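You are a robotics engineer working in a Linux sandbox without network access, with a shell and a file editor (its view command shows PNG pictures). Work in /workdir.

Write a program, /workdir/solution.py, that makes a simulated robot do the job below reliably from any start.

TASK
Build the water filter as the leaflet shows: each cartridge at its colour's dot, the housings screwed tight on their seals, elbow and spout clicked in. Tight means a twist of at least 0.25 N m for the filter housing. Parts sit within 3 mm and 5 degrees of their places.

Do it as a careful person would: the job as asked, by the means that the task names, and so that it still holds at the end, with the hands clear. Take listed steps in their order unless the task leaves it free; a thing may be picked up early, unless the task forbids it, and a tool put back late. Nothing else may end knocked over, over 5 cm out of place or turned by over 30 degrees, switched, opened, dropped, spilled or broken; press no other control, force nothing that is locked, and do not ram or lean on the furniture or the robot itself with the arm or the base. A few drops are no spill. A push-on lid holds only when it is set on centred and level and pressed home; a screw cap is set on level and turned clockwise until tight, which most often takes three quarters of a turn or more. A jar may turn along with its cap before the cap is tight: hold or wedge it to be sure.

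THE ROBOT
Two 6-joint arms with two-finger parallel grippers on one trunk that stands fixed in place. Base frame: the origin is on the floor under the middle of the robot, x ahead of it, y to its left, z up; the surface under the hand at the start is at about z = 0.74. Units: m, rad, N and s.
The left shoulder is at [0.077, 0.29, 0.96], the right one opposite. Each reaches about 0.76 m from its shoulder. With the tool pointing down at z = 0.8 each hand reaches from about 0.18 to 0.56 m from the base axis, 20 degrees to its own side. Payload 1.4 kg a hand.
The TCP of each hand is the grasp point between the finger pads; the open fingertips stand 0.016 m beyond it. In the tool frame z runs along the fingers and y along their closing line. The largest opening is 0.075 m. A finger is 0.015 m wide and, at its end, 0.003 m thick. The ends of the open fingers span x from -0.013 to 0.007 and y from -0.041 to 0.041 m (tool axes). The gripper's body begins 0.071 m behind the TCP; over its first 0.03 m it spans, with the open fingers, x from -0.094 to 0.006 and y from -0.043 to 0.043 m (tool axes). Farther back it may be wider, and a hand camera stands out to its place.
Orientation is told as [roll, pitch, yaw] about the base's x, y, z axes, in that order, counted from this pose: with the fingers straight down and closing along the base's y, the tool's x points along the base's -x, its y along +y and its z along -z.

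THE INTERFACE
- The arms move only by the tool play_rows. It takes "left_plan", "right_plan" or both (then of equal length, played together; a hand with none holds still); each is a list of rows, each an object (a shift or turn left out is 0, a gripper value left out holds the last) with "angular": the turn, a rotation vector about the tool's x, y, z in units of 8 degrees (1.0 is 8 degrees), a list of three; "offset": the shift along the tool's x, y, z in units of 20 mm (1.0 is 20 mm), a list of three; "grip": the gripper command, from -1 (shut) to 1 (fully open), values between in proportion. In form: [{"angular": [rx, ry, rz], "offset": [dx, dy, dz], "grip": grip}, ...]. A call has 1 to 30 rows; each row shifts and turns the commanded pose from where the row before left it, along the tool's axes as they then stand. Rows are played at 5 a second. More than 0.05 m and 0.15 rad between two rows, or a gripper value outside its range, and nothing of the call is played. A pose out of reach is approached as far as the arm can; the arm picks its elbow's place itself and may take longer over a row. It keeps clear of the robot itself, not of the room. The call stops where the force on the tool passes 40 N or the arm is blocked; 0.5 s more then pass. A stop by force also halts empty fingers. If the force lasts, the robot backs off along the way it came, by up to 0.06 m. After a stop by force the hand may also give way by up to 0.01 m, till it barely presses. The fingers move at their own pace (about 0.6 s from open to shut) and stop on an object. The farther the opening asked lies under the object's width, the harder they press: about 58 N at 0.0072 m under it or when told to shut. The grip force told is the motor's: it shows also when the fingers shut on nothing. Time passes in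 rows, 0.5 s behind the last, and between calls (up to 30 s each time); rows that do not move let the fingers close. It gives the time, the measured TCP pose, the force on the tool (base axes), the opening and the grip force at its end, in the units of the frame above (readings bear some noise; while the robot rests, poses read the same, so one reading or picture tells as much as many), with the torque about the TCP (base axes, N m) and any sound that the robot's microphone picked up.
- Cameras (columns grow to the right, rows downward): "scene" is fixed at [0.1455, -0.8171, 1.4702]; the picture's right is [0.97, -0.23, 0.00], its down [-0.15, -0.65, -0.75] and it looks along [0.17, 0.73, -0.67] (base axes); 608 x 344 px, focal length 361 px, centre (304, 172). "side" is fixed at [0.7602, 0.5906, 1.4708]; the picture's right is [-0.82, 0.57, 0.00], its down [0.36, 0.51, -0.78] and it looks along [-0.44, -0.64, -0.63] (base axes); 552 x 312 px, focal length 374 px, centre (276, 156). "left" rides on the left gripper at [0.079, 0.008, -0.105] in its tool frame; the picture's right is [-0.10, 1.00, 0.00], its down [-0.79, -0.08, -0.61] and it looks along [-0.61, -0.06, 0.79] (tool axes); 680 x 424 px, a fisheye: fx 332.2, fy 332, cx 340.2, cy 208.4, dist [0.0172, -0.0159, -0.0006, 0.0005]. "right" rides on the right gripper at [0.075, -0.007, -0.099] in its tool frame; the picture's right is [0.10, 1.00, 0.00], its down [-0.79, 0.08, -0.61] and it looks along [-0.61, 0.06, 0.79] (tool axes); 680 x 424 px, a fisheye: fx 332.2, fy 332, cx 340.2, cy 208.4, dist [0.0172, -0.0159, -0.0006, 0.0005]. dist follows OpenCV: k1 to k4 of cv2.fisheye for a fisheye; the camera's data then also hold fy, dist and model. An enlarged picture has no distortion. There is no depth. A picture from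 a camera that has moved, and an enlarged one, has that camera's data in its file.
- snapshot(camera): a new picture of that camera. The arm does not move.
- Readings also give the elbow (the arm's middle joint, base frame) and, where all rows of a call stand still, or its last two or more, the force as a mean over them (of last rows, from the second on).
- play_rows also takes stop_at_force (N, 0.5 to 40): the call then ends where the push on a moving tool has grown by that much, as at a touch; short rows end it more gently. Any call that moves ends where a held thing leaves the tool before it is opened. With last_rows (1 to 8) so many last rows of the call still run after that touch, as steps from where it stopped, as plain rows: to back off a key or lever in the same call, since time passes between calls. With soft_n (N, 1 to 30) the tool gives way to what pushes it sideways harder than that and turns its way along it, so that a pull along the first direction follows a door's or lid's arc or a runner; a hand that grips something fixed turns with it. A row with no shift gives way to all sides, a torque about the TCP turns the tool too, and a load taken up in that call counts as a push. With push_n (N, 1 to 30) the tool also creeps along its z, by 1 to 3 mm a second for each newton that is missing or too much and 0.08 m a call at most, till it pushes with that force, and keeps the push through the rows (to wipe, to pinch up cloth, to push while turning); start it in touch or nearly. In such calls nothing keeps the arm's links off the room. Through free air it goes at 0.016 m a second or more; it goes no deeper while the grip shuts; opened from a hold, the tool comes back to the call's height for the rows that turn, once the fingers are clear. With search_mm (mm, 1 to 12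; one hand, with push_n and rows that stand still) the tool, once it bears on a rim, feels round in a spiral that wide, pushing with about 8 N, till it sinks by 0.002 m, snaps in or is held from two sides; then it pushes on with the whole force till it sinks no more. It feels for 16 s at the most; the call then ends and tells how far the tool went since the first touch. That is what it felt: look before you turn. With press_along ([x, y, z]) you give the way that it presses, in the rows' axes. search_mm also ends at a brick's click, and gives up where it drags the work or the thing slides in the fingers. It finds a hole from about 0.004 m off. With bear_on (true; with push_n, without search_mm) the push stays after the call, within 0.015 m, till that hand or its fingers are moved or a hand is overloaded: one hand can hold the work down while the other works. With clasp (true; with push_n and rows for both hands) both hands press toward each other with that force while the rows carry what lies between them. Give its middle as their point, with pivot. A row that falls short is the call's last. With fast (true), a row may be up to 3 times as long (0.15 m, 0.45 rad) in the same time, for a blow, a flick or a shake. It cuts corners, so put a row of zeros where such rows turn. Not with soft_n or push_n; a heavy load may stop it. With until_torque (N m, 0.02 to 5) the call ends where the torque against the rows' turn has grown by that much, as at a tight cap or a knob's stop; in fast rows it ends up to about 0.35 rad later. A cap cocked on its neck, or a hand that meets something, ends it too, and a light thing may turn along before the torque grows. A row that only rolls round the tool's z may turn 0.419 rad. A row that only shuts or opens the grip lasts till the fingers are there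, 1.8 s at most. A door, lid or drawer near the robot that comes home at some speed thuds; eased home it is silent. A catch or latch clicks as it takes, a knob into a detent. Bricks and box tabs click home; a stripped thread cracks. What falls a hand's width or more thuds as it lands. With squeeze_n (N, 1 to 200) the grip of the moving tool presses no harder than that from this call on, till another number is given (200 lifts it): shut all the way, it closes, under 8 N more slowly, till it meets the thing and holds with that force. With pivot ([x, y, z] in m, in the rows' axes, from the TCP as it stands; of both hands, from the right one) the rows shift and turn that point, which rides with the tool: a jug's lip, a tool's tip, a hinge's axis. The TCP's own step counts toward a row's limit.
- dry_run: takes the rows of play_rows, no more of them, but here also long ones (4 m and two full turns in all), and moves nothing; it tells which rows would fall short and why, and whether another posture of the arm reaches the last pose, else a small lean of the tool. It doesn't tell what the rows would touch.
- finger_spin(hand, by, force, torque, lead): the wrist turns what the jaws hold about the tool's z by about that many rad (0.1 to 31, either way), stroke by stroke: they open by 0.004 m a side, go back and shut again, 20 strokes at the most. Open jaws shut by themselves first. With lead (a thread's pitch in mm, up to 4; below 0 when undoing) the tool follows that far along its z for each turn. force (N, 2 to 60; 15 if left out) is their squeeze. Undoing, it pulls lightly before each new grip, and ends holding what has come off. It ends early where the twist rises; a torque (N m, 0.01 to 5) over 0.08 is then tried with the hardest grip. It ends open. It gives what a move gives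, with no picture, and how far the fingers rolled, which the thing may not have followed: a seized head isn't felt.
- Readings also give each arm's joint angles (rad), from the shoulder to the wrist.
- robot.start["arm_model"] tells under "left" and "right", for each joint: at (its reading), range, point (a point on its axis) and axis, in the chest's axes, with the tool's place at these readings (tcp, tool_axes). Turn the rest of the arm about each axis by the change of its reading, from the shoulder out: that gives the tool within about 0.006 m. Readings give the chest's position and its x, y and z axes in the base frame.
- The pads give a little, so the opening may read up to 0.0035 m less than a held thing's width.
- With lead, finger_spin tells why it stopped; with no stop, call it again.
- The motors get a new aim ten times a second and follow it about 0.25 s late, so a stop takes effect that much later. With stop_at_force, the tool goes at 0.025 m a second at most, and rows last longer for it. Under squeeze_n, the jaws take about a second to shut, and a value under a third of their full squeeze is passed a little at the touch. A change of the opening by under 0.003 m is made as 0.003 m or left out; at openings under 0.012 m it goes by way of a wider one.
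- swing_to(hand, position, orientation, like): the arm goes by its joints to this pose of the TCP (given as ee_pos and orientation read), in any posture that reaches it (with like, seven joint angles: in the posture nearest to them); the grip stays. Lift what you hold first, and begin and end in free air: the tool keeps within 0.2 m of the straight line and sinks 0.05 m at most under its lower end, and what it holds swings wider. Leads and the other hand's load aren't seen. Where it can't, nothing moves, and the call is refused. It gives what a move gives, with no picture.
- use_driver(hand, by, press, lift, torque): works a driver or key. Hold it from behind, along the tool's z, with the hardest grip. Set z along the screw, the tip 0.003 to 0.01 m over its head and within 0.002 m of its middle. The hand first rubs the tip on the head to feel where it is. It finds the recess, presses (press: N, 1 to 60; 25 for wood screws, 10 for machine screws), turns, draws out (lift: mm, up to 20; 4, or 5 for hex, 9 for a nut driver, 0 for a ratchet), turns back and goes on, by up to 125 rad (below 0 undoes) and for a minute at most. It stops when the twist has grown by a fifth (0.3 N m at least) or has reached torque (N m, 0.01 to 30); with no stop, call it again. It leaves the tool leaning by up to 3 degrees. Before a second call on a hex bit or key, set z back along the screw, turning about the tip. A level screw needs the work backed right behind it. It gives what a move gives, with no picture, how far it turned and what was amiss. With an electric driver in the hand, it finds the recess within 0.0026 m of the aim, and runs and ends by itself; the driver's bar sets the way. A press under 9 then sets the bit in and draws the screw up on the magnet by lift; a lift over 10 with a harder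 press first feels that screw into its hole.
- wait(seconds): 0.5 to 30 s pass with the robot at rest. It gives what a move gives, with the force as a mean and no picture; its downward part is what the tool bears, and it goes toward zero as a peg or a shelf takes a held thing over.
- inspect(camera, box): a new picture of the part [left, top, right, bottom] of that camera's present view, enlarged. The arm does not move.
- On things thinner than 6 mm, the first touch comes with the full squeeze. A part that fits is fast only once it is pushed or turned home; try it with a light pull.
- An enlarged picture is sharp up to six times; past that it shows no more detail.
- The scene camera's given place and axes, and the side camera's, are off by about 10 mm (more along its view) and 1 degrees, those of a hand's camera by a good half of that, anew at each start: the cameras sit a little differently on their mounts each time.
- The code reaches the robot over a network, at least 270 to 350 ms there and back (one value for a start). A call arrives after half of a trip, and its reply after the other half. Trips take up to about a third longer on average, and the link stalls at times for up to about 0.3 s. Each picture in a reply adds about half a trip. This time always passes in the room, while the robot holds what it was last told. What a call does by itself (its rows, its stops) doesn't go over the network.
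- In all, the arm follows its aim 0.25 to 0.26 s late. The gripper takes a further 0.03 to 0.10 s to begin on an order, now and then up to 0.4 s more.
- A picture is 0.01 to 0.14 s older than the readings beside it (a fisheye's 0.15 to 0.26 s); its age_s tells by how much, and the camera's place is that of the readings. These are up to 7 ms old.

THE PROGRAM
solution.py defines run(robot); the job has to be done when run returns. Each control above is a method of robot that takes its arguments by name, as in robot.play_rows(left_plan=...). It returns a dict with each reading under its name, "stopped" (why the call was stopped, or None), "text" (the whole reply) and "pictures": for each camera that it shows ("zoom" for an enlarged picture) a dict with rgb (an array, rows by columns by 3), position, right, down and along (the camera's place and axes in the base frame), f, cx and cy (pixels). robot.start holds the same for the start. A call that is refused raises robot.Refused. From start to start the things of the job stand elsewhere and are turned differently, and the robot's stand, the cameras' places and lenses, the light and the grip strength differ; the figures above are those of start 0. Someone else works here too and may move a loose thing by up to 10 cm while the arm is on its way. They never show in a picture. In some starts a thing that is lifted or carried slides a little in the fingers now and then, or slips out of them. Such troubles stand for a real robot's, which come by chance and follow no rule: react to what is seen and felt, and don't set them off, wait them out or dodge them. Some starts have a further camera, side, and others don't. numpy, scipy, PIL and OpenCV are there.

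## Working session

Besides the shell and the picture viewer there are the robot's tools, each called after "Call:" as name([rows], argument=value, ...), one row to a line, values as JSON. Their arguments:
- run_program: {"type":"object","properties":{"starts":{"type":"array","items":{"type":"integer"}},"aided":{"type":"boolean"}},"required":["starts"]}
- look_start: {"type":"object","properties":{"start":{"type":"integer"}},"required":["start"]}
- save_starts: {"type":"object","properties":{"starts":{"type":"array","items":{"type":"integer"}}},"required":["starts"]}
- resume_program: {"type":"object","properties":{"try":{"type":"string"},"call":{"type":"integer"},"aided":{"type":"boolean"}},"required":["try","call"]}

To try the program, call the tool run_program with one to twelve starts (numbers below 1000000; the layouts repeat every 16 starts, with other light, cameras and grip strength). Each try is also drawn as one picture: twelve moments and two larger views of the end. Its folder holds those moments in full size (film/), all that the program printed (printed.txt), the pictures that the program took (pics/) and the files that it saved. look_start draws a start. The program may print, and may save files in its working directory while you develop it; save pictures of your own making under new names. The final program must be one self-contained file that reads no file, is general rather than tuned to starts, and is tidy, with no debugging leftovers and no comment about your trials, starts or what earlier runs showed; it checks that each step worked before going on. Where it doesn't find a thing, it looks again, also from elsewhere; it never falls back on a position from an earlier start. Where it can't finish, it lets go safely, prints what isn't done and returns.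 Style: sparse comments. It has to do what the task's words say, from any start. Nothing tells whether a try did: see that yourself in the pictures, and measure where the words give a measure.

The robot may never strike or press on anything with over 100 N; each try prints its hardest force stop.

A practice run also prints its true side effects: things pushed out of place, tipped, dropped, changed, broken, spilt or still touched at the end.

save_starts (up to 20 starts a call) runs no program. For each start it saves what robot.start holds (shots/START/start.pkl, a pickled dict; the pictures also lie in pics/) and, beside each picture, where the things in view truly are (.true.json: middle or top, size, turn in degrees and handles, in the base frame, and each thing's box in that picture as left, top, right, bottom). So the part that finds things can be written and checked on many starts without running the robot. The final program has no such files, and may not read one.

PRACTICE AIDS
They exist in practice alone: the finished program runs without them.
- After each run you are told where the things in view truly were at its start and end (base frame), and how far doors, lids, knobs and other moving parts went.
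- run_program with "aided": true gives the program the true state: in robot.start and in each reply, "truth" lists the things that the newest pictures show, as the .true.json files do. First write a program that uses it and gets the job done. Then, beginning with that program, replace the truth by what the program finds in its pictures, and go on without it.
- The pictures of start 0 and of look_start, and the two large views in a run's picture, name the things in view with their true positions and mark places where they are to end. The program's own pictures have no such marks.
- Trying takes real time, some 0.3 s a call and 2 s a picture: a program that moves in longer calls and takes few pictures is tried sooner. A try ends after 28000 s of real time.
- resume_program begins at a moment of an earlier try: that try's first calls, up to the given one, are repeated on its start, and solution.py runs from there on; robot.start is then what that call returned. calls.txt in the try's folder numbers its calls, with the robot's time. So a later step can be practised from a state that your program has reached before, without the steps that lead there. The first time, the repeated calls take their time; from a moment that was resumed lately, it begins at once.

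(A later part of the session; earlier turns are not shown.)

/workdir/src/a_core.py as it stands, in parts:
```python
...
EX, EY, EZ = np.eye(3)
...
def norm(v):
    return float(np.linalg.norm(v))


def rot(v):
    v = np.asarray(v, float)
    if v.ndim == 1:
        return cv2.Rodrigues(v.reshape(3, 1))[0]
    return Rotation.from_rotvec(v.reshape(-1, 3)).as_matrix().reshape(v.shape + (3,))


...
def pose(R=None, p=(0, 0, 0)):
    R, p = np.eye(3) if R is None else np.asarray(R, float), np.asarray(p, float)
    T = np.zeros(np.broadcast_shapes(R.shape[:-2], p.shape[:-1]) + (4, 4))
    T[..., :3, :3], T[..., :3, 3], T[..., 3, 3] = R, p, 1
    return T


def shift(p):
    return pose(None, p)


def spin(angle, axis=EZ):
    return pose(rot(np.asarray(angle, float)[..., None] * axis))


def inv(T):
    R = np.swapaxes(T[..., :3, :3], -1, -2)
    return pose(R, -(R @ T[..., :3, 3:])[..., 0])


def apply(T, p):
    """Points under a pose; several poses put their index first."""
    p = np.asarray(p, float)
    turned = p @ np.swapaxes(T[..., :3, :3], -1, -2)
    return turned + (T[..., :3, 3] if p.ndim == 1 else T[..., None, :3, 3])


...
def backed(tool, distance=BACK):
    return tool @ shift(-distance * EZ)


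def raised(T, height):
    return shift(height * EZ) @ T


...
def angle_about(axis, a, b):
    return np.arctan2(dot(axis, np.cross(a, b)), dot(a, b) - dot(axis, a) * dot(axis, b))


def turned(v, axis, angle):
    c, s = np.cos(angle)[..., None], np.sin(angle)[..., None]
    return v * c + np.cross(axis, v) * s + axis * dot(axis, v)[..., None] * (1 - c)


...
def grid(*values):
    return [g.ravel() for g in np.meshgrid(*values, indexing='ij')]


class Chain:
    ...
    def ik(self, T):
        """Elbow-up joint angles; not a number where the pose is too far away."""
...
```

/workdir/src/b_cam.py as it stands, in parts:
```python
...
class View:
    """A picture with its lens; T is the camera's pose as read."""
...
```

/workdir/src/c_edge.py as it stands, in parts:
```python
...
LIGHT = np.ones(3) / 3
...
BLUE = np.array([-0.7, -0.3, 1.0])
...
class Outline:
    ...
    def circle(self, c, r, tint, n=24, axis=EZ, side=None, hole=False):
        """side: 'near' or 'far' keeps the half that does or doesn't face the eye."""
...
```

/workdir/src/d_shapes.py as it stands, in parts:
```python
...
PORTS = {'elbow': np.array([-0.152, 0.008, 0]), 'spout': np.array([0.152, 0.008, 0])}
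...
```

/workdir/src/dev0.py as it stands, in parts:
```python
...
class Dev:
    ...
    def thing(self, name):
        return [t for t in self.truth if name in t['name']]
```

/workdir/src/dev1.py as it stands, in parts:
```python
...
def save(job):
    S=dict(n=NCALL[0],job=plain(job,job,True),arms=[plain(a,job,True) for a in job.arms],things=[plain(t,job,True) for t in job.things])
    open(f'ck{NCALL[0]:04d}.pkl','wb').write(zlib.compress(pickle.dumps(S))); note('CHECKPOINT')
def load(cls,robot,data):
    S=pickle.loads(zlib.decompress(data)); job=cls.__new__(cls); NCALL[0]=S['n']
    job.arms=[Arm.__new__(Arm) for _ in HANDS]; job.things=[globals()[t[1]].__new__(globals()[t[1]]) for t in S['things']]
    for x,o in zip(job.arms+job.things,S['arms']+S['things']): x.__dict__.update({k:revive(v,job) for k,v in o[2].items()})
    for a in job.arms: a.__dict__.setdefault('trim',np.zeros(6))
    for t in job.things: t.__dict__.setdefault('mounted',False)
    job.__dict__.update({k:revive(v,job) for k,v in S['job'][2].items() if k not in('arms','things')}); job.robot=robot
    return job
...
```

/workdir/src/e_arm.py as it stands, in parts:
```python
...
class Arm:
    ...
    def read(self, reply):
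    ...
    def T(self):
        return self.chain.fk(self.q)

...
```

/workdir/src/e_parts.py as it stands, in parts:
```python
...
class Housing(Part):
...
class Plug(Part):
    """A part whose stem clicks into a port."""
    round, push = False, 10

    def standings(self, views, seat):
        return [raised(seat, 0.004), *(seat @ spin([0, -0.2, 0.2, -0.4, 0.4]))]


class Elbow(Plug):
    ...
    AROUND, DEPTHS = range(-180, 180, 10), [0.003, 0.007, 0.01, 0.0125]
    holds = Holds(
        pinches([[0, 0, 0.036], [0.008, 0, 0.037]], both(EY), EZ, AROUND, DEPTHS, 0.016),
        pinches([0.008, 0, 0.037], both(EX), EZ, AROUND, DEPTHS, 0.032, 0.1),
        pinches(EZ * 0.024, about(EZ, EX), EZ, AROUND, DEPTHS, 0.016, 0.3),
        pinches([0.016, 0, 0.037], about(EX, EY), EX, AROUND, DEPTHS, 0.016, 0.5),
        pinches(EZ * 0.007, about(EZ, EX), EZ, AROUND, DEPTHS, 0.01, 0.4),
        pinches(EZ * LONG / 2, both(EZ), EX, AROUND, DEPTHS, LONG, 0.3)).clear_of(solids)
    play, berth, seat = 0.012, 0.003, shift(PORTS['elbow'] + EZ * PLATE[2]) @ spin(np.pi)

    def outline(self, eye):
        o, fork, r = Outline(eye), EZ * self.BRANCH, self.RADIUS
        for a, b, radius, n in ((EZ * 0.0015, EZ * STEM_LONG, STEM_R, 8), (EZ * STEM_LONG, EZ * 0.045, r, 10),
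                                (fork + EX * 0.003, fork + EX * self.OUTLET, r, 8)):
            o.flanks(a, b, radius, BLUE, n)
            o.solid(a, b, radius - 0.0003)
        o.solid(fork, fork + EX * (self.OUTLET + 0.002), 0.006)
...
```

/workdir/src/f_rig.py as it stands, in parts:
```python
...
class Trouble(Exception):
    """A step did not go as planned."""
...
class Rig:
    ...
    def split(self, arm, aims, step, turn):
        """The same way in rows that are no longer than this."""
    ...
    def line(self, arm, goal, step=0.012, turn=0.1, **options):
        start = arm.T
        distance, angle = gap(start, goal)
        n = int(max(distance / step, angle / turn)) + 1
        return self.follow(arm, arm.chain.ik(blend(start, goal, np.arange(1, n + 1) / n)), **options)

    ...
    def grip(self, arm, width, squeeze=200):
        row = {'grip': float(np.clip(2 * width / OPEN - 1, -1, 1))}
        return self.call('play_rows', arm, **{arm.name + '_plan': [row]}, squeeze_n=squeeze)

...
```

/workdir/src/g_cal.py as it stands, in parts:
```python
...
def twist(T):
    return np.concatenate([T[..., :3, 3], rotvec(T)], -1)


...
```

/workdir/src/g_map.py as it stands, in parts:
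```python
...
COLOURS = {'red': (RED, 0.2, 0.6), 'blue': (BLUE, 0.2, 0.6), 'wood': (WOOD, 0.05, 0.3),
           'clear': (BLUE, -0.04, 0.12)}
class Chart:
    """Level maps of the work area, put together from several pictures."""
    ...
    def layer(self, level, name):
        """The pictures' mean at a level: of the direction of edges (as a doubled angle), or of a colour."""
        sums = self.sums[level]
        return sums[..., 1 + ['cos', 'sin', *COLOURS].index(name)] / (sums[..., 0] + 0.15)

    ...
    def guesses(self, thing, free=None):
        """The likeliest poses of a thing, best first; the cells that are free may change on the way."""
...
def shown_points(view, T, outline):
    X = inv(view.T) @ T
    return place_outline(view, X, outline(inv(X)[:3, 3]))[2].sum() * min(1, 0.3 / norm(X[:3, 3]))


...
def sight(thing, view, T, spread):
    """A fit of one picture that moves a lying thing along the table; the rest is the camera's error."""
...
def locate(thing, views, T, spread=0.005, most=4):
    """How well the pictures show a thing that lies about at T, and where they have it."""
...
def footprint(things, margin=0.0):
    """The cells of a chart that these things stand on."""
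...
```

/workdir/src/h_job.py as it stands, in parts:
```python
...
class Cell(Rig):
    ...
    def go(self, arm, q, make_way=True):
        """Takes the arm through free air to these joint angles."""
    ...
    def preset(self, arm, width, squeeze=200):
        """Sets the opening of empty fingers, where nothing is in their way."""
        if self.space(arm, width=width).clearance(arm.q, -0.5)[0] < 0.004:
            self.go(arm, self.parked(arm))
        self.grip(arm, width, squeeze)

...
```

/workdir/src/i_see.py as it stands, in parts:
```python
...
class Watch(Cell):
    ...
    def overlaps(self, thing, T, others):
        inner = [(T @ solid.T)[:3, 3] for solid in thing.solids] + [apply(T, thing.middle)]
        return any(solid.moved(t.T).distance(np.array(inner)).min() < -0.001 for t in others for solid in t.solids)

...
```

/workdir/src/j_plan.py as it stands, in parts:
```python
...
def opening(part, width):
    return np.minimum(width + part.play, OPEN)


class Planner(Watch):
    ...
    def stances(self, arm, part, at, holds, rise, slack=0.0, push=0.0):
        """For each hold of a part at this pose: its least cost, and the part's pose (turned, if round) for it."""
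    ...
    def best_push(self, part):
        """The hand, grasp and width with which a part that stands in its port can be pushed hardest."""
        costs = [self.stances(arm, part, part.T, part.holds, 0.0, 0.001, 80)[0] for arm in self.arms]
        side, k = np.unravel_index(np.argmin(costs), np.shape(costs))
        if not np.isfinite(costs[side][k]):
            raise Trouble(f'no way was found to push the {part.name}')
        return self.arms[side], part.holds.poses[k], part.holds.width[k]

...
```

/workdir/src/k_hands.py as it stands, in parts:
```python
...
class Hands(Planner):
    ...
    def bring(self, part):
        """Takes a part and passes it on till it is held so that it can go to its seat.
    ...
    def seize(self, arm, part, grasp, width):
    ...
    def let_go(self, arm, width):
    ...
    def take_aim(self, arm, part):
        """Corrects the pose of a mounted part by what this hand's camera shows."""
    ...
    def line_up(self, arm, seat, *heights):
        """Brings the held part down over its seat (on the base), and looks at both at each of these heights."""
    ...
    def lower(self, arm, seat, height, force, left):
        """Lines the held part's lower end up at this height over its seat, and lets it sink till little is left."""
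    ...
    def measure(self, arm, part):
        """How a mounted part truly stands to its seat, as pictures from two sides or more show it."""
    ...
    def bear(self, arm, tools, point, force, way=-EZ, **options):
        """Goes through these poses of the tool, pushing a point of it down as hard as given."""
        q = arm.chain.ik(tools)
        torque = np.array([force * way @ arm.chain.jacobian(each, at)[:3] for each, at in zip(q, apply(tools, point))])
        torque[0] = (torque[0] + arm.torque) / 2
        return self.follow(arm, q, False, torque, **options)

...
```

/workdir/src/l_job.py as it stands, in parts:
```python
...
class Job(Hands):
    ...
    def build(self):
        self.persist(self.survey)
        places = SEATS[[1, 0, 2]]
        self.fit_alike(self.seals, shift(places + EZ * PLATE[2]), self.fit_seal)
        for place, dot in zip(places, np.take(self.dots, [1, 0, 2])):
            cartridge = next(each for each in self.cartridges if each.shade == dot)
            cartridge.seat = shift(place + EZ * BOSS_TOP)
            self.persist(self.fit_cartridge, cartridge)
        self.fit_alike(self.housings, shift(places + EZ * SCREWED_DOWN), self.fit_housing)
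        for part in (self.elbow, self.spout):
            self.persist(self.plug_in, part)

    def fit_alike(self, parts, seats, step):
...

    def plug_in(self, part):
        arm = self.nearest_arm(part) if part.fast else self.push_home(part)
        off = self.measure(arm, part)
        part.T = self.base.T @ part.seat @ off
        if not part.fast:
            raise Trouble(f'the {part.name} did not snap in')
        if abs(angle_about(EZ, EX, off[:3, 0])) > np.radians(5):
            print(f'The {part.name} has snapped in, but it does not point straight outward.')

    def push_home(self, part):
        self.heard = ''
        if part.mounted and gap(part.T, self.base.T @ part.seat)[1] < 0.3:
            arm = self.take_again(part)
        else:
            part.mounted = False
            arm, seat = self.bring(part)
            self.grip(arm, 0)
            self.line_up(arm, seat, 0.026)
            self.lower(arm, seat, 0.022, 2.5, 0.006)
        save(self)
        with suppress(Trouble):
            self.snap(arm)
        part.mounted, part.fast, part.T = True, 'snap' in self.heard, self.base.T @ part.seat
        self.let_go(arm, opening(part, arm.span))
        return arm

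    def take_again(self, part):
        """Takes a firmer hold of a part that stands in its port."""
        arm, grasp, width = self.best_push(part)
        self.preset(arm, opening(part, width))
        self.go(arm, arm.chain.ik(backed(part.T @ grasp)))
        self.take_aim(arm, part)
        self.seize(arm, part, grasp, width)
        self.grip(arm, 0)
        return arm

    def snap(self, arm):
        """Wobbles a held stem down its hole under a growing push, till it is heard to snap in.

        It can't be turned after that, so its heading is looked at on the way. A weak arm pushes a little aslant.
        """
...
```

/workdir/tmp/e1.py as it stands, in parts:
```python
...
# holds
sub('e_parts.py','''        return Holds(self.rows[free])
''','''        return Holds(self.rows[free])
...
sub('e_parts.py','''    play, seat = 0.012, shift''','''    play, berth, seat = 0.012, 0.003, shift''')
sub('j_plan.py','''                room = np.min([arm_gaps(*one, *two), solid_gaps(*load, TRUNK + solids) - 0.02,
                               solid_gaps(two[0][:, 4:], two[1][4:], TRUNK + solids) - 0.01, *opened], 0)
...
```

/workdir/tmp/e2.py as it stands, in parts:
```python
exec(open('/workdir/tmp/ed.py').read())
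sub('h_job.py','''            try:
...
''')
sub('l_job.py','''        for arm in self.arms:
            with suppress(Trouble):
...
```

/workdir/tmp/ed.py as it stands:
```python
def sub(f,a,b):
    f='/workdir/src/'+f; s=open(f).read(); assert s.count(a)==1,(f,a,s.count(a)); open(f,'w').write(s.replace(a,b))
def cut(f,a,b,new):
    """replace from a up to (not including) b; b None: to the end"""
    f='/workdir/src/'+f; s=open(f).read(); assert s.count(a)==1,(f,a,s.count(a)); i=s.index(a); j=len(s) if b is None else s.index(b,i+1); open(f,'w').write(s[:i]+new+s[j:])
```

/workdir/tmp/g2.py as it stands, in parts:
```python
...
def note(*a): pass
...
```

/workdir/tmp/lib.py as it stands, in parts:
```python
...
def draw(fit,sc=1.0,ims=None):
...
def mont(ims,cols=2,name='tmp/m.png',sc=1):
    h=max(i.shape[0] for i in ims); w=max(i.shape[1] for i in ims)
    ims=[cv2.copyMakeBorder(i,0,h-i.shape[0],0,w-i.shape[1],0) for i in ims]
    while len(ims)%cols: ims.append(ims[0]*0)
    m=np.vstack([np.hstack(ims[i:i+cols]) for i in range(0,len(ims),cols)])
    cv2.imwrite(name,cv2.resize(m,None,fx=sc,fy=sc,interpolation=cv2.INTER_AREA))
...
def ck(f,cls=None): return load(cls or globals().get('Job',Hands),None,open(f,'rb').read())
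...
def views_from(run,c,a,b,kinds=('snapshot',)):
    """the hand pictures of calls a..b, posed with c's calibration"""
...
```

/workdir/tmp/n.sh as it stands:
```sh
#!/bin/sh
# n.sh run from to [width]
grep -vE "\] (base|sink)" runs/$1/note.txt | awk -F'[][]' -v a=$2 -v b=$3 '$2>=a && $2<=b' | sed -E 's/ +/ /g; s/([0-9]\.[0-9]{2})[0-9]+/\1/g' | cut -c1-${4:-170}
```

```bash
cd /workdir && python - <<'E'
exec(open('/workdir/tmp/ed.py').read())
cut('l_job.py',"    def plug_in(self, part):",None,'''    def plug_in(self, part):
        """Stands a stem in its port, turns the part till it points outward, and pushes it home."""
        if not part.mounted or not part.fast and self.askew(part) > 0.45:
            part.mounted = False
            arm, seat = self.bring(part)
            self.grip(arm, 0)
            self.line_up(arm, seat, 0.026)
            self.lower(arm, seat, 0.022, 2.5, 0.006)
            self.leave(arm, part.push > 0)
        for _ in range(3):
            straight = self.askew(part) < 0.04 + 0.005 * self.failures
            if not part.fast:
                save(self)
                self.leave(self.take_again(part), straight)
            if straight:
                break
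        if not part.fast:
            raise Trouble(f'the {part.name} did not snap in')
        if self.askew(part) > np.radians(5):
            print(f'The {part.name} has snapped in, but it does not point straight outward.')

    def askew(self, part):
        return abs(angle_about(EZ, (self.base.T @ part.seat)[:3, 0], part.T[:3, 0]))

    def take_again(self, part):
        """Takes a firm hold of a part that stands in its port, and turns it outward."""
        arm, grasp, width = self.best_push(part)
        self.preset(arm, opening(part, width))
        self.go(arm, arm.chain.ik(backed(part.T @ grasp)))
        self.take_aim(arm, part)
        self.seize(arm, part, grasp, width)
        self.grip(arm, 0)
        if self.askew(part) > 0.02:
            with suppress(Stopped, Short):
                self.line(arm, raised(self.upright_in_port(arm), 0.001) @ arm.grasp, turn=0.04, free=False)
        return arm

    def upright_in_port(self, arm):
        """The held part's pose in its seat, shifted to where its stem is felt to be."""
        seat = self.base.T @ arm.held.seat
        return shift(apply(arm.T @ inv(arm.grasp), 0.01 * EZ) - apply(seat, 0.01 * EZ)) @ seat

    def leave(self, arm, push):
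        """Lets go of a part in its port, with or without a push, and sees how it stands."""
        part = arm.held
        if push:
            with suppress(Trouble):
                self.snap(arm)
        part.mounted, part.fast, part.T = True, 'snap' in self.heard, self.base.T @ part.seat
        self.let_go(arm, opening(part, arm.span))
        off = self.measure(arm, part)
        part.T = self.base.T @ part.seat @ off

    def snap(self, arm):
        """Wobbles a held stem down its hole under a growing push, till it is heard to snap in.

        The wobble goes there and back, which keeps the part's heading. A weak arm pushes a little aslant.
        """
        slant, azimuth = grid([0, 0.1, 0.2, 0.3], np.radians(range(0, 360, 30)))
        ways = slant[:, None] * turned(EX, EZ, azimuth) - EZ
        strength = arm.strength(arm.q, (self.base.T @ arm.held.seat)[:3, 3], ways[:, None])
        most, stem = min(strength.max(), 32), apply(inv(arm.grasp), 0.01 * EZ)
        note('strength', strength[0], most)
        for k, force in enumerate([*np.arange(10, most, 2), most, most, most]):
            if 'snap' in self.heard:
                return
            way = ways[np.argmin(np.where(strength >= force, slant - 0.001 * strength, np.inf))]
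            there = 2 * k + np.linspace(0, 2 * np.pi, 9)
            leans = (0.025, 0.035, 0.02)[k % 3] * turned(EX, EZ, np.r_[there, there[-2::-1]])
            wobble = pose(rot(np.vstack([0 * EZ, 0 * EZ, leans, 0 * EZ])))
            self.bear(arm, raised(self.upright_in_port(arm), -0.001) @ wobble @ arm.grasp, stem, force, way)
            note('snap', round(force, 1), way, twist(inv(self.base.T @ arm.held.seat) @ arm.T @ inv(arm.grasp)) * 1e3, arm.force)
''')
sub('l_job.py',"""        for part in (self.elbow, self.spout):
            self.persist""","""        for part in (self.elbow, self.spout):
            self.heard = ''
            self.persist""")
sub('j_plan.py',"""        costs = [self.stances(arm, part, part.T, part.holds, 0.0, 0.001, 80)[0] for arm in self.arms]
""","""        costs = [sum(self.stances(arm, part, T, part.holds, 0.0, 0.001, 80)[0] for T in (part.T, self.base.T @ part.seat))
                 for arm in self.arms]
""")
sub('e_parts.py','''    """A part whose stem clicks into a port."""
    round, push = False, 10
''','''    """A part whose stem clicks into a port, and which can't be turned after that.

    With push it is pressed home in the hold that brought it there, and a strong arm counts that much.
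    """
    round = False
''')
sub('e_parts.py',"*(seat @ spin([0, -0.2, 0.2, -0.4, 0.4]))]","*(seat @ spin(np.linspace(-0.4, 0.4, 9)))]")
sub('e_parts.py',"play, berth, seat = 0.012, 0.003, shift(PORTS['elbow']","play, berth, push, seat = 0.012, 0.003, 10, shift(PORTS['elbow']")
E
grep -n "def angle_about" -A5 src/a_core.py; grep -n "def raised" -A3 src/a_core.py; sh tmp/n.sh 057_start79 0 400 120 | head -90
```

```text
113:def angle_about(axis, a, b):
114-    return np.arctan2(dot(axis, np.cross(a, b)), dot(a, b) - dot(axis, a) * dot(axis, b))
115-
116-
117-def turned(v, axis, angle):
118-    c, s = np.cos(angle)[..., None], np.sin(angle)[..., None]
98:def raised(T, height):
99-    return shift(height * EZ) @ T
100-
101-
[48] found leaflet 0.67 [0.57 0.00 0.74 ]
[48] found cartridge 0.92 [ 0.35 -0.55 0.74 ]
[48] found cartridge 0.79 [ 0.27 -0.36 0.74 ]
[48] found cartridge 0.94 [ 0.22 -0.33 0.74 ]
[48] found seal 1.0 [ 0.26 -0.10 0.74 ]
[48] found seal 0.99 [ 0.25 -0.01 0.74 ]
[48] found seal 1.0 [ 0.27 -0.19 0.74 ]
[48] found elbow 0.89 [ 0.45 -0.47 0.74 ]
[48] found housing 0.79 [0.39 0.17 0.76]
[48] found housing 0.67 [0.21 0.21 0.76]
[52] close housing 0.33 [ 0.60 -0.06 0.76]
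[57] close housing 0.32 [ 0.22 -0.22 0.76]
[57] found spout 0.78 [ 0.45 -0.32 0.74]
[57] close wooden rest 1 [ 0.26 -0.10 0.74 ]
[57] missing ['housing']
[78] missing ['housing']
[99] missing ['housing']
[122] missing ['housing']
[122] TROUBLE survey Trouble('not found: housing') 
[150] close housing 0.25 [ 0.23 -0.22 0.76]
[155] close housing 0.11 [0.59 0.24 0.74 ]
[155] missing ['housing']
[183] close housing 0.21 [ 0.21 -0.07 0.76]
[183] missing ['housing']
[207] close housing 0.19 [ 0.21 -0.05 0.76]
[207] missing ['housing']
[228] missing ['housing']
[228] TROUBLE survey Trouble('not found: housing') 
[257] close housing 0.27 [ 0.59 -0.20 0.76]
[262] close housing 0.3 [ 0.58 -0.00 0.76]
[262] missing ['housing']
[289] close housing 0.1 [0.64 0.66 0.85 ]
[289] missing ['housing']
[311] missing ['housing']
[336] missing ['housing']
[336] TROUBLE survey Trouble('not found: housing') 
[362] close housing 0.24 [ 0.21 -0.03 0.76]
[362] missing ['housing']
[382] missing ['housing']
 c.persist=lambda step,*parts: None if (parts[0].done if parts else c.dots is not None) else persist(step,*parts)
```

```bash
cd /workdir; ls runs/057_start79 | head -20; python - <<'E'
import cv2
im=cv2.imread('/workdir/runs/057_start79/film.png'); print(im.shape)
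E
ls runs/057_start79/film runs/057_start79/pics | head -40
```

```text
calls.txt
ck0742.pkl
film
film.png
log.pkl
note.txt
pics
printed.txt
solution.py
(1000, 1280, 3)
runs/057_start79/film:
00_0s.png
01_46s.png
02_107s.png
03_199s.png
04_346s.png
05_505s.png
06_809s.png
07_1129s.png
08_1525s.png
09_1811s.png
10_2127s.png
11_2476s.png

runs/057_start79/pics:
000_left.json
000_left.png
000_right.json
000_right.png
000_scene.json
000_scene.png
000_side.json
000_side.png
002_left.json
002_left.png
005_left.json
005_left.png
007_left.json
007_left.png
010_left.json
010_left.png
012_left.json
012_left.png
015_left.json
015_left.png
017_left.json
017_left.png
020_left.json
020_left.png
022_right.json
```

```bash
cd /workdir && cat > tmp/s1.py <<'E'
exec(open('tmp/lib.py').read())
run='runs/057_start79'; c=ck(run+'/ck0742.pkl')
V=views_from(run,c,0,48); print(len(V))
L=pickle.load(open(run+'/log.pkl','rb'))
th={(t['name'],tuple(t['centre'])):t for l in L[:60] for t in l['r'].get('truth') or []}
b=[t for t in th.values() if 'base' in t['name']][0]; G=c.base.T@inv(pose(rot(EZ*np.radians(b['yaw'])),b['centre'][:2]+[.74]))
print(b['centre'],b['yaw'],c.base.T[:3,3])
for t in th.values():
    if 'hous' in t['name'] or 'leaf' in t['name']: print(t['name'],t['centre'],t['yaw'],t['size'],apply(G,t['centre']))
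t=[t for t in th.values() if 'hous' in t['name'] and t['centre'][1]>.3][0]; p=apply(G,t['centre']); H=c.housings[2]
print('free',footprint([x for x in c.things if x.T is not None],.008)[np.abs(Chart.X-p[0]).argmin(),np.abs(Chart.Y-p[1]).argmin()],c.leaflet.T)
ims=[]
for r in (0,1):
  T=shift([p[0],p[1],0])@spin(np.radians(t['yaw'])+np.pi/2)@H.rests[r][0]
  s,T2=locate(H,V,T); print(r,s,apply(T2,H.middle),c.overlaps(H,T2,[x for x in c.things if x.T is not None]))
  sh=np.array([shown_points(v,T2,H.outline) for v in V]); print(sh.round())
  for k in np.argsort(-sh)[:3]: ims+=draw(sight(H,V[k],T2,.003))
mont(ims,3)
ch=Chart(V)
for k,(s,g) in enumerate(islice(ch.guesses(H),90)):
    m=apply(g,H.middle)
    if norm((m-p)[:2])<.06: print(k,round(s,4),m,g[:3,2].round(2))
E
python tmp/s1.py
```

```text
22
[0.4, -0.083, 0.77] -84.0 [ 0.3956 -0.088   0.74  ]
filter housing [0.265, 0.242, 0.769] 25.0 [0.058, 0.058, 0.117] [0.2676 0.2398 0.769 ]
filter housing [0.424, 0.341, 0.769] -106.0 [0.058, 0.058, 0.117] [0.4286 0.3354 0.769 ]
filter housing [0.45, 0.195, 0.769] 16.0 [0.058, 0.058, 0.117] [0.4515 0.1889 0.769 ]
leaflet [0.67, 0.016, 0.873] -88.0 [0.42, 0.193, 0.265] [0.6677 0.0053 0.873 ]
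free False [[ 0.9998 -0.0181  0.      0.5729]
 [ 0.0181  0.9998  0.      0.0057]
 [ 0.      0.      1.      0.74  ]
 [ 0.      0.      0.      1.    ]]
0 0.7206984661476046 [0.4265 0.3377 0.7694] False
[ 85.  16.  80.   0. 109.  81.  78.  58.  40.  47.  61.  13.  47.   0.  41.   0.   0.   0.   9.   0.   0.  38.]
1 0.3566585092797976 [0.4291 0.3405 0.768 ] False
[ 76.  31.  78.   2. 120.  71.  80.  31.  42.  45.  60.  24.  47.   0.  39.   0.   0.   0.  12.   0.   0.  50.]
```

View /workdir/tmp/m.png

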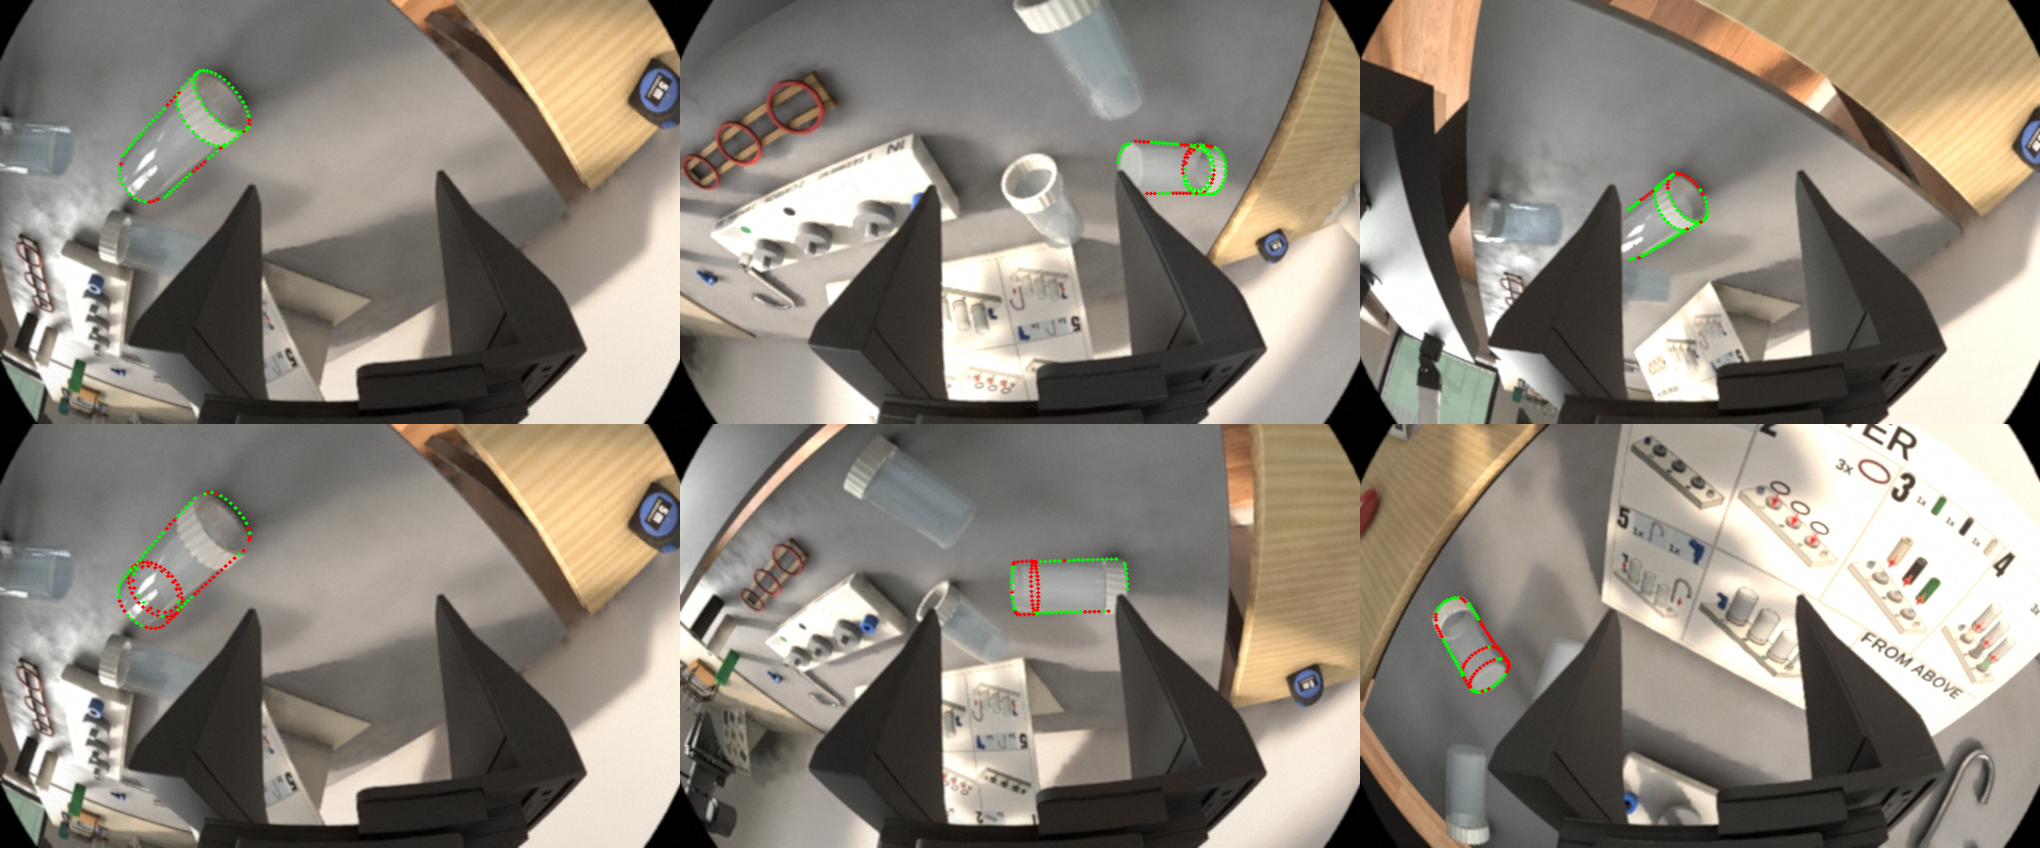

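```bash
cd /workdir && cat > tmp/s2.py <<'E'
# ranks of the true housings among the guesses, for several gates
exec(open('tmp/lib.py').read())
def note(*a): pass
def sets(k):
    for run in sorted(glob.glob('runs/057_start*')+glob.glob('runs/049_start*'))[k::2]:
        f=sorted(glob.glob(run+'/ck*'))[0]; c=ck(f); n=min(int(f[-8:-4]),60)
        for a in c.arms: a.held=None
        V=views_from(run,c,0,n); L=pickle.load(open(run+'/log.pkl','rb'))
        th={(t['name'],tuple(t['centre'])):t for l in L[:n] for t in l['r'].get('truth') or []}
        b=[t for t in th.values() if 'base' in t['name']][0]; G=c.base.T@inv(pose(rot(EZ*np.radians(b['yaw'])),b['centre'][:2]+[.74]))
        yield run,c,V,[apply(G,t['centre']) for t in th.values() if 'hous' in t['name']][:3]
if __name__=='__main__':
  for run,c,V,P in sets(int(sys.argv[1])):
    ch=Chart(V); H=c.housings[0]; line=run[5:]
    others=[x for x in c.things if x.T is not None and not isinstance(x,Housing) and x not in(c.spout,c.rest)]
    free=~footprint(others,.008)&(ch.X[:,None]>.16)&(np.abs(ch.Y)<.66)
    match=ch.match
    def mixed(floor):
        def m(thing,T):
            key=T.tobytes()
            if key not in C:
                thing.colour='clear'; a=match(thing,T); thing.colour=None; C[key]=a,match(thing,T)
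            a,b=C[key]; return a+floor*np.maximum(b,0)
        return m
    C={}
    for floor in (0,.1,.3,100):
        ch.match=mixed(floor); G=[(s,apply(g,H.middle),g) for s,g in islice(ch.guesses(H,free),150)]
        line+=' | '+' '.join('%3d'%min([k for k,(s,m,g) in enumerate(G) if norm((m-p)[:2])<.02 and abs(g[2,2])<.5]+[999]) for p in P)
    print(line,flush=True)
E
export OMP_NUM_THREADS=1 OPENBLAS_NUM_THREADS=1; (timeout 560 python tmp/s2.py 0 > tmp/o0 2>&1 & timeout 560 python tmp/s2.py 1 > tmp/o1 2>&1; wait); sort tmp/o0 tmp/o1
```

```text
049_start49 |   5   2   0 |   3   4   0 |   3   4   0 |   5  34  18
049_start50 |   4  76   1 |   4  73   1 |   7  63   2 | 114  67  25
049_start54 |   2   0   4 |   1   0   4 |   2   0  11 | 123  84 999
049_start55 |   0   1   3 |   0   1   3 |   1   2   4 |  73  72  80
049_start57 |   0   4   2 |   0   4   2 |   0   6   5 | 999 999 141
049_start59 |   0   2   5 |   0   2   5 |   0   3   9 |   7 119 142
049_start60 |   1   4   0 |   2   4   0 |   6   5   1 | 999 116 999
049_start61 |   0   3   2 |   0   3   2 |   0   5   2 |  37 125  62
049_start62 |  71  19   2 |  25  16   1 |  10  20   1 |   4 999  27
049_start64 |   3   9   4 |   2   7   4 |   4  13   5 | 999 147 999
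049_start67 |   0   2   4 |   0   2   4 |   0   4   6 |   8 128 999
049_start68 |   2   0   4 |   2   0   4 |   2   0   3 |  57  81 148
057_start65 |   1   2   4 |   1   2   3 |   1   3   2 |  31  63  60
057_start66 |   4  57   1 |   5  63   1 |   6  66   2 | 999  57  84
057_start69 |   1   4   0 |   1   4   0 |   3   7   0 | 999  63  51
057_start70 |   4   0   1 |   3   0   1 |   5   2   4 |  84  57 999
057_start71 |   0   2   9 |   0   2   9 |   1   2  14 |  22  18  39
057_start72 |   4  29  12 |   4  27   9 |   5  37   8 |  22 999  13
057_start74 |   1   4   0 |   1   4   0 |   4   8   0 | 136 999  46
057_start76 |   2   9   7 |   2   9   7 |   3  12   8 |  60   7  10
057_start77 |   0   4   1 |   1   4   0 |   1   8   0 |  63 128  20
057_start78 |   0   2   4 |   0   2   4 |   0   2   4 |   7  91  59
057_start79 |  15  90   1 |  13  97   1 |   8  55   1 | 999  33  22
057_start80 |   3   5   1 |   3   4   2 |   4   3   2 | 999 110 999
```

```bash
cd /workdir && cat > tmp/s3.py <<'E'
exec(open('tmp/s2.py').read().split("if __name__")[0])
out={}
for run,c,V,P in sets(int(sys.argv[1])):
    for v in V: v.arm=None; v.truth=None; v.rgb=cv2.imencode('.png',v.rgb)[1]
    others=[x for x in c.things if x.T is not None and not isinstance(x,Housing) and x not in(c.spout,c.rest)]
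    free=~footprint(others,.008)&(Chart.X[:,None]>.16)&(np.abs(Chart.Y)<.66)
    pickle.dump(([v.__dict__ for v in V],P,free),open('tmp/sv/%s.pkl'%run[5:],'wb'))
E
mkdir -p tmp/sv; python tmp/s3.py 0 & python tmp/s3.py 1; wait
cat > tmp/s4.py <<'E'
exec(open('tmp/lib.py').read())
def sv(f):
    D,P,free=pickle.load(open(f,'rb')); V=[]
    for d in D:
        v=View.__new__(View); v.__dict__.update(d); v.rgb=cv2.imdecode(d['rgb'],1); V.append(v)
    return V,P,free
if __name__=='__main__':
  COLOURS['light']=(LIGHT,-.3,1.2); ims=[]
  for nm in '049_start50 049_start62 057_start66 057_start72 057_start79'.split():
    V,P,free=sv(f'tmp/sv/{nm}.pkl'); ch=Chart(V)
    for a in (ch.layer(3,'clear'),ch.layer(3,'light'),2.5*np.hypot(ch.layer(3,'cos'),ch.layer(3,'sin'))):
        im=np.dstack([np.uint8(np.clip(a,0,1)*255)]*3)
        for p in P: cv2.circle(im,(int((p[1]-ch.Y[0])/.003),int((p[0]-ch.X[0])/.003)),2,(0,0,255),-1)
        ims.append(im[:200,20:-20])
  mont(ims,3,sc=1.3)
E
python tmp/s4.py
```

```text
(no output)
```

View /workdir/tmp/m.png

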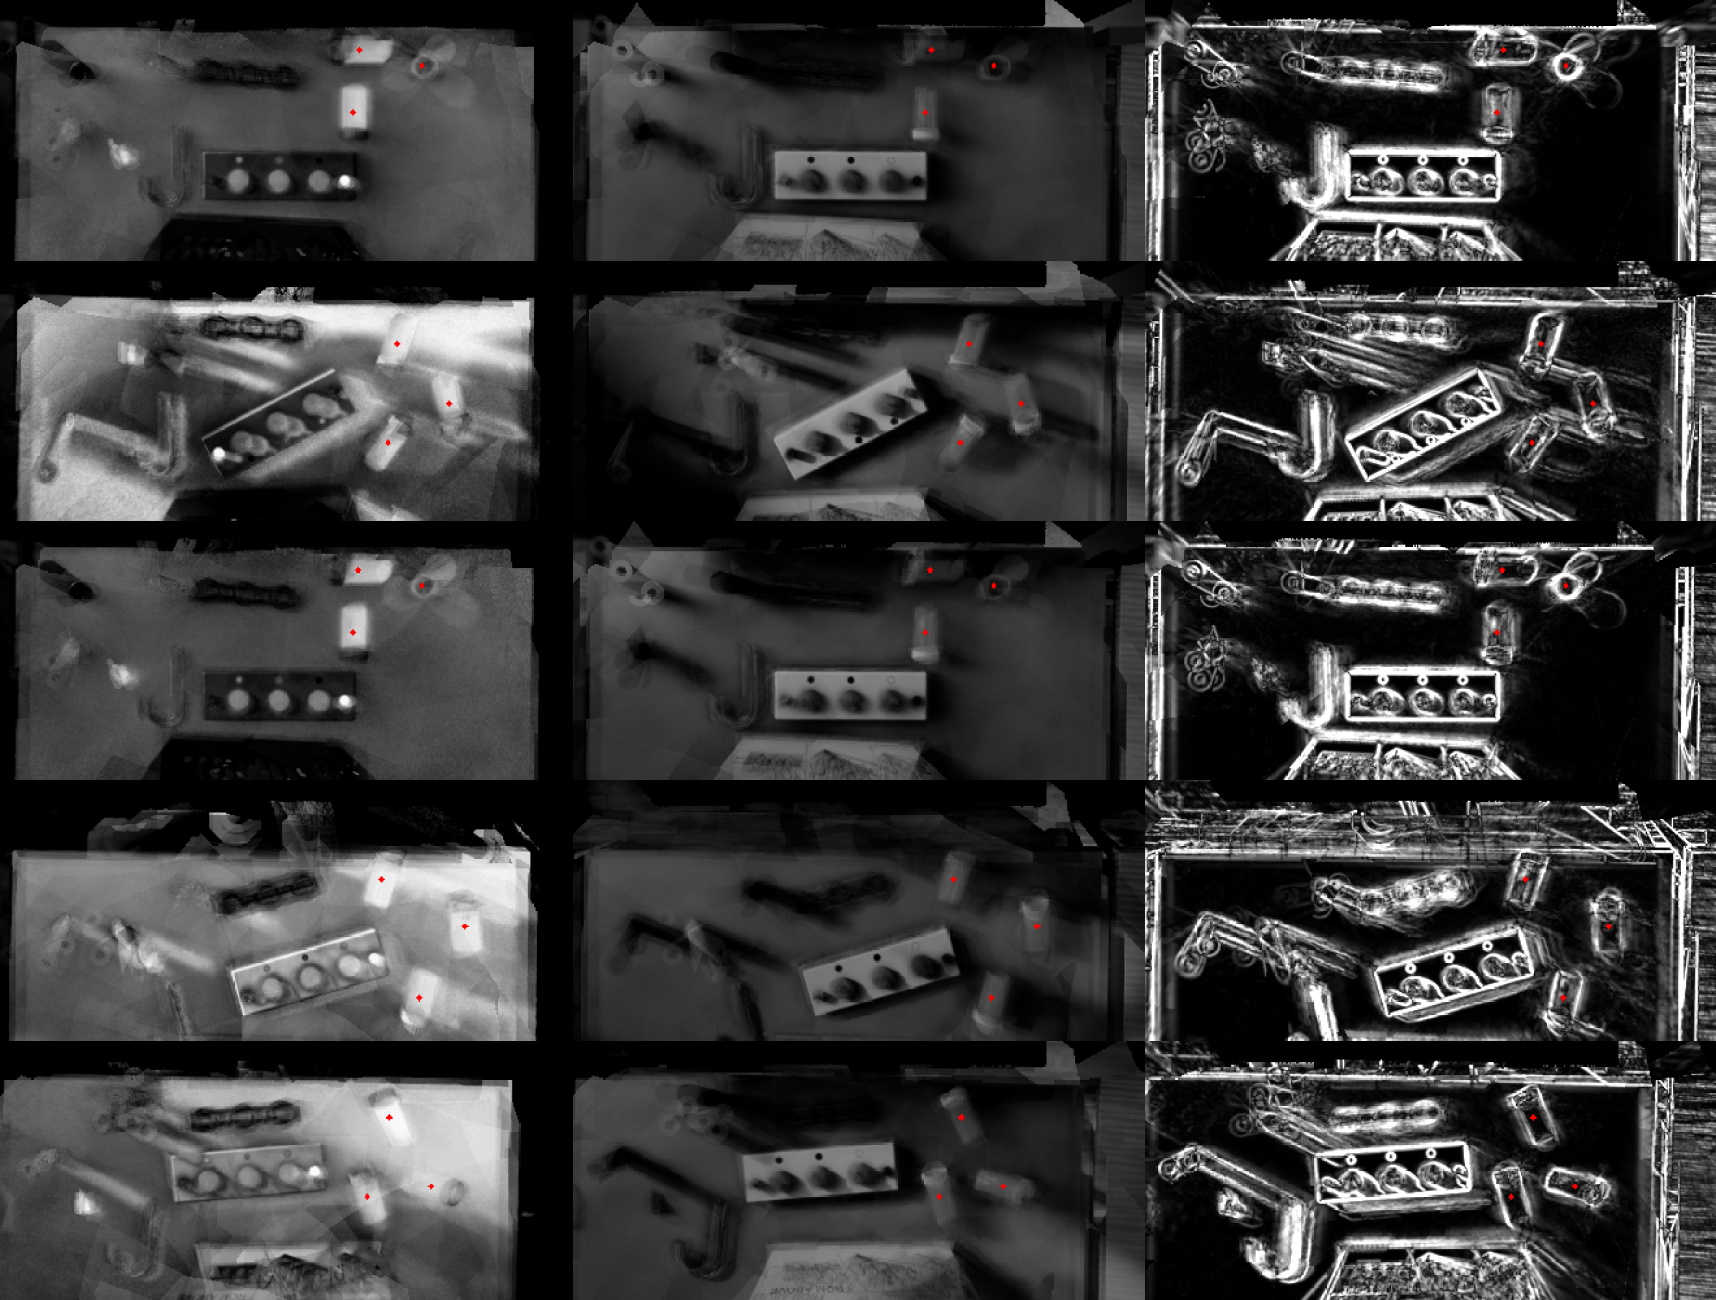

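```bash
cd /workdir && cat > tmp/s5.py <<'E'
exec(open('tmp/s4.py').read().split("if __name__")[0])
opts={'a':(BLUE+.15*LIGHT,-.1,.25),'b':(BLUE+.3*LIGHT,-.2,.35),'c':(BLUE+.6*LIGHT,-.4,.5),'d':(LIGHT,-.8,.6)}
COLOURS.update(opts)
for f in sorted(glob.glob('tmp/sv/*.pkl'))[int(sys.argv[1])::2]:
    V,P,free=sv(f); ch=Chart(V); H=Housing('h'); line=f[7:-4]
    for name in ['clear',*opts]:
        H.colour=name; G=[(s,apply(g,H.middle),g) for s,g in islice(ch.guesses(H,free),120)]
        line+=' | '+' '.join('%3d'%r for r in sorted(min([k for k,(s,m,g) in enumerate(G) if norm((m-p)[:2])<.02 and (abs(g[2,2])<.5)==(p[2]<.785)]+[999]) for p in P))
    print(line,flush=True)
E
export OMP_NUM_THREADS=1 OPENBLAS_NUM_THREADS=1; (timeout 560 python tmp/s5.py 0 > tmp/o0 2>&1 & timeout 560 python tmp/s5.py 1 > tmp/o1 2>&1; wait); sort tmp/o0 tmp/o1
```

```text
049_start49 |   0   2   5 |   1   2   4 |   1   2   5 |   1   4   9 |   0  45  51
049_start50 |   0   1   4 |   0   1   5 |   0   2  13 |   0   8 999 |   7  50 999
049_start54 |   0   2   4 |   1   2  15 |   3  11  45 |   8  46 114 |  32  78 999
049_start55 |   0   1   3 |   1   3   5 |   2  12  19 |  22  45 999 |  66  67 999
049_start57 |   0   2   4 |   1   2   3 |  10  16 999 |  31  49 999 |  57 999 999
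049_start59 |   0   2   5 |   0   9 999 |   0   3  16 |   0   9  27 |  19  20  56
049_start60 |   0   1   4 |   1   2   5 |   3   4   7 |   5   7  34 |  14  15  30
049_start61 |   0   2   3 |   0   1   5 |   0   6  16 |   4  16  43 |  26 114 999
049_start62 |   2  19  71 |   1   3   9 |   1   4   6 |   1   3   7 |   3  13  38
049_start64 |   3   4   9 |   2   4   8 |   6  11  41 |  17  63 999 |  53 999 999
049_start67 |   0   2   4 |   0   2   4 |   0   2   9 |   0   9  15 |  16  20  44
049_start68 |   0   2   4 |   0   3   9 |   5  18  27 |  28  44  72 |  34  82 999
057_start65 |   1   2   4 |   0   3   6 |   0   4   5 |   0   7  12 |  28  45 999
057_start66 |   0   1   4 |   0   1   5 |   0   2   7 |   0  15 999 |   5 999 999
057_start69 |   0   1   4 |   0   2   4 |   1   2   4 |   3   7 999 |  15  38 999
057_start70 |   0   1   4 |   0   2   6 |   3  21  28 |   8  47 999 |  40  63 999
057_start71 |   0   2   9 |   1   2   5 |   1   2   4 |   1   2   5 |   7  15 999
057_start72 |   4  12  29 |   0   5  13 |   0   7 999 |   2   7 999 |  23  26 999
057_start74 |   0   1   4 |   0   1   4 |   0   6   9 |  19  24  40 |  41  56 999
057_start76 |   2   7   9 |   3   4   6 |   0   3  10 |   2   5   6 |   4  17  36
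057_start77 |   0   1   4 |   0   2   5 |   0   2   9 |   0   5  22 |  15  45 999
057_start78 |   0   2   4 |   0   2   3 |   0   2   5 |   0   4  13 |   7  16  56
057_start79 |   1  15  90 |   1   4  24 |   0   8  15 |   4   5   7 |   7  11  12
057_start80 |   1   3   5 |   1   2  14 |  14  15 101 |  48 999 999 | 999 999 999
```

```bash
cd /workdir && grep -n "colour\b\|colour,\|\.guesses\|islice\|^import\|^from" src/*.py | grep -v dev; cat src/HEAD.txt
```

```text
src/a_core.py:1:from contextlib import suppress
src/a_core.py:2:from functools import lru_cache
src/a_core.py:3:from itertools import islice, permutations
src/a_core.py:5:import cv2
src/a_core.py:6:import numpy as np
src/a_core.py:7:from scipy.ndimage import maximum_filter1d, minimum_filter1d
src/a_core.py:8:from scipy.spatial.transform import Rotation
src/c_edge.py:122:    """Strength of a colour step (inner minus outer), in the sense that the tint asks for."""
src/e_arm.py:253:        return np.reshape(list(islice(good, 3)), (-1, 6))
src/e_parts.py:69:    solids, rests, colour, reach, sure, guesses = [], [], None, 0.03, 0.6, 14
src/e_parts.py:99:    rests, reach, colour = [(upright(), np.pi / 2)], 0.13, 'wood'
src/e_parts.py:147:    rests, colour, coloured = [(upright(Rest.HIGH), 0), (upright(), 0)], 'red', solids
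src/e_parts.py:196:    colour, coloured, reach, guesses = 'clear', solids[:1], 0.07, 70
src/e_parts.py:243:    colour, coloured = 'blue', solids
src/g_map.py:5:# Each colour: its tint against the table's, and the range in which that begins to count.
src/g_map.py:34:                    colour = np.log(sample(view.soft, uv[shown]) + 8) - view.table
src/g_map.py:36:                    maps += [ramp(colour @ tint, low, high) for tint, low, high in COLOURS.values()]
src/g_map.py:50:        """The pictures' mean at a level: of the direction of edges (as a doubled angle), or of a colour."""
src/g_map.py:68:        if not thing.colour:
src/g_map.py:74:        around = np.maximum(*[fit(thing.colour, half / half.sum()) for half in (ring & (side > 0), ring & (side < 0))])
src/g_map.py:75:        return np.maximum(fit(thing.colour, core / core.sum()) - around + 0.03, 0) * np.maximum(score + 0.15, 0)
src/g_map.py:102:    guesses = islice(Chart(views).guesses(Base('base')), 4)
src/g_map.py:173:    """The middling colour of these points against the table's."""
src/i_see.py:68:        for score, guess in islice(chart.guesses(kind, free), kind.guesses):
"""Builds the water filter: seals, cartridges, housings, elbow and spout.

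The hand cameras find the things by their outlines and, by looking at the base, where the hands truly are.
Each part is then taken, passed to the other hand if need be, fitted and looked at before the next one.
"""
```

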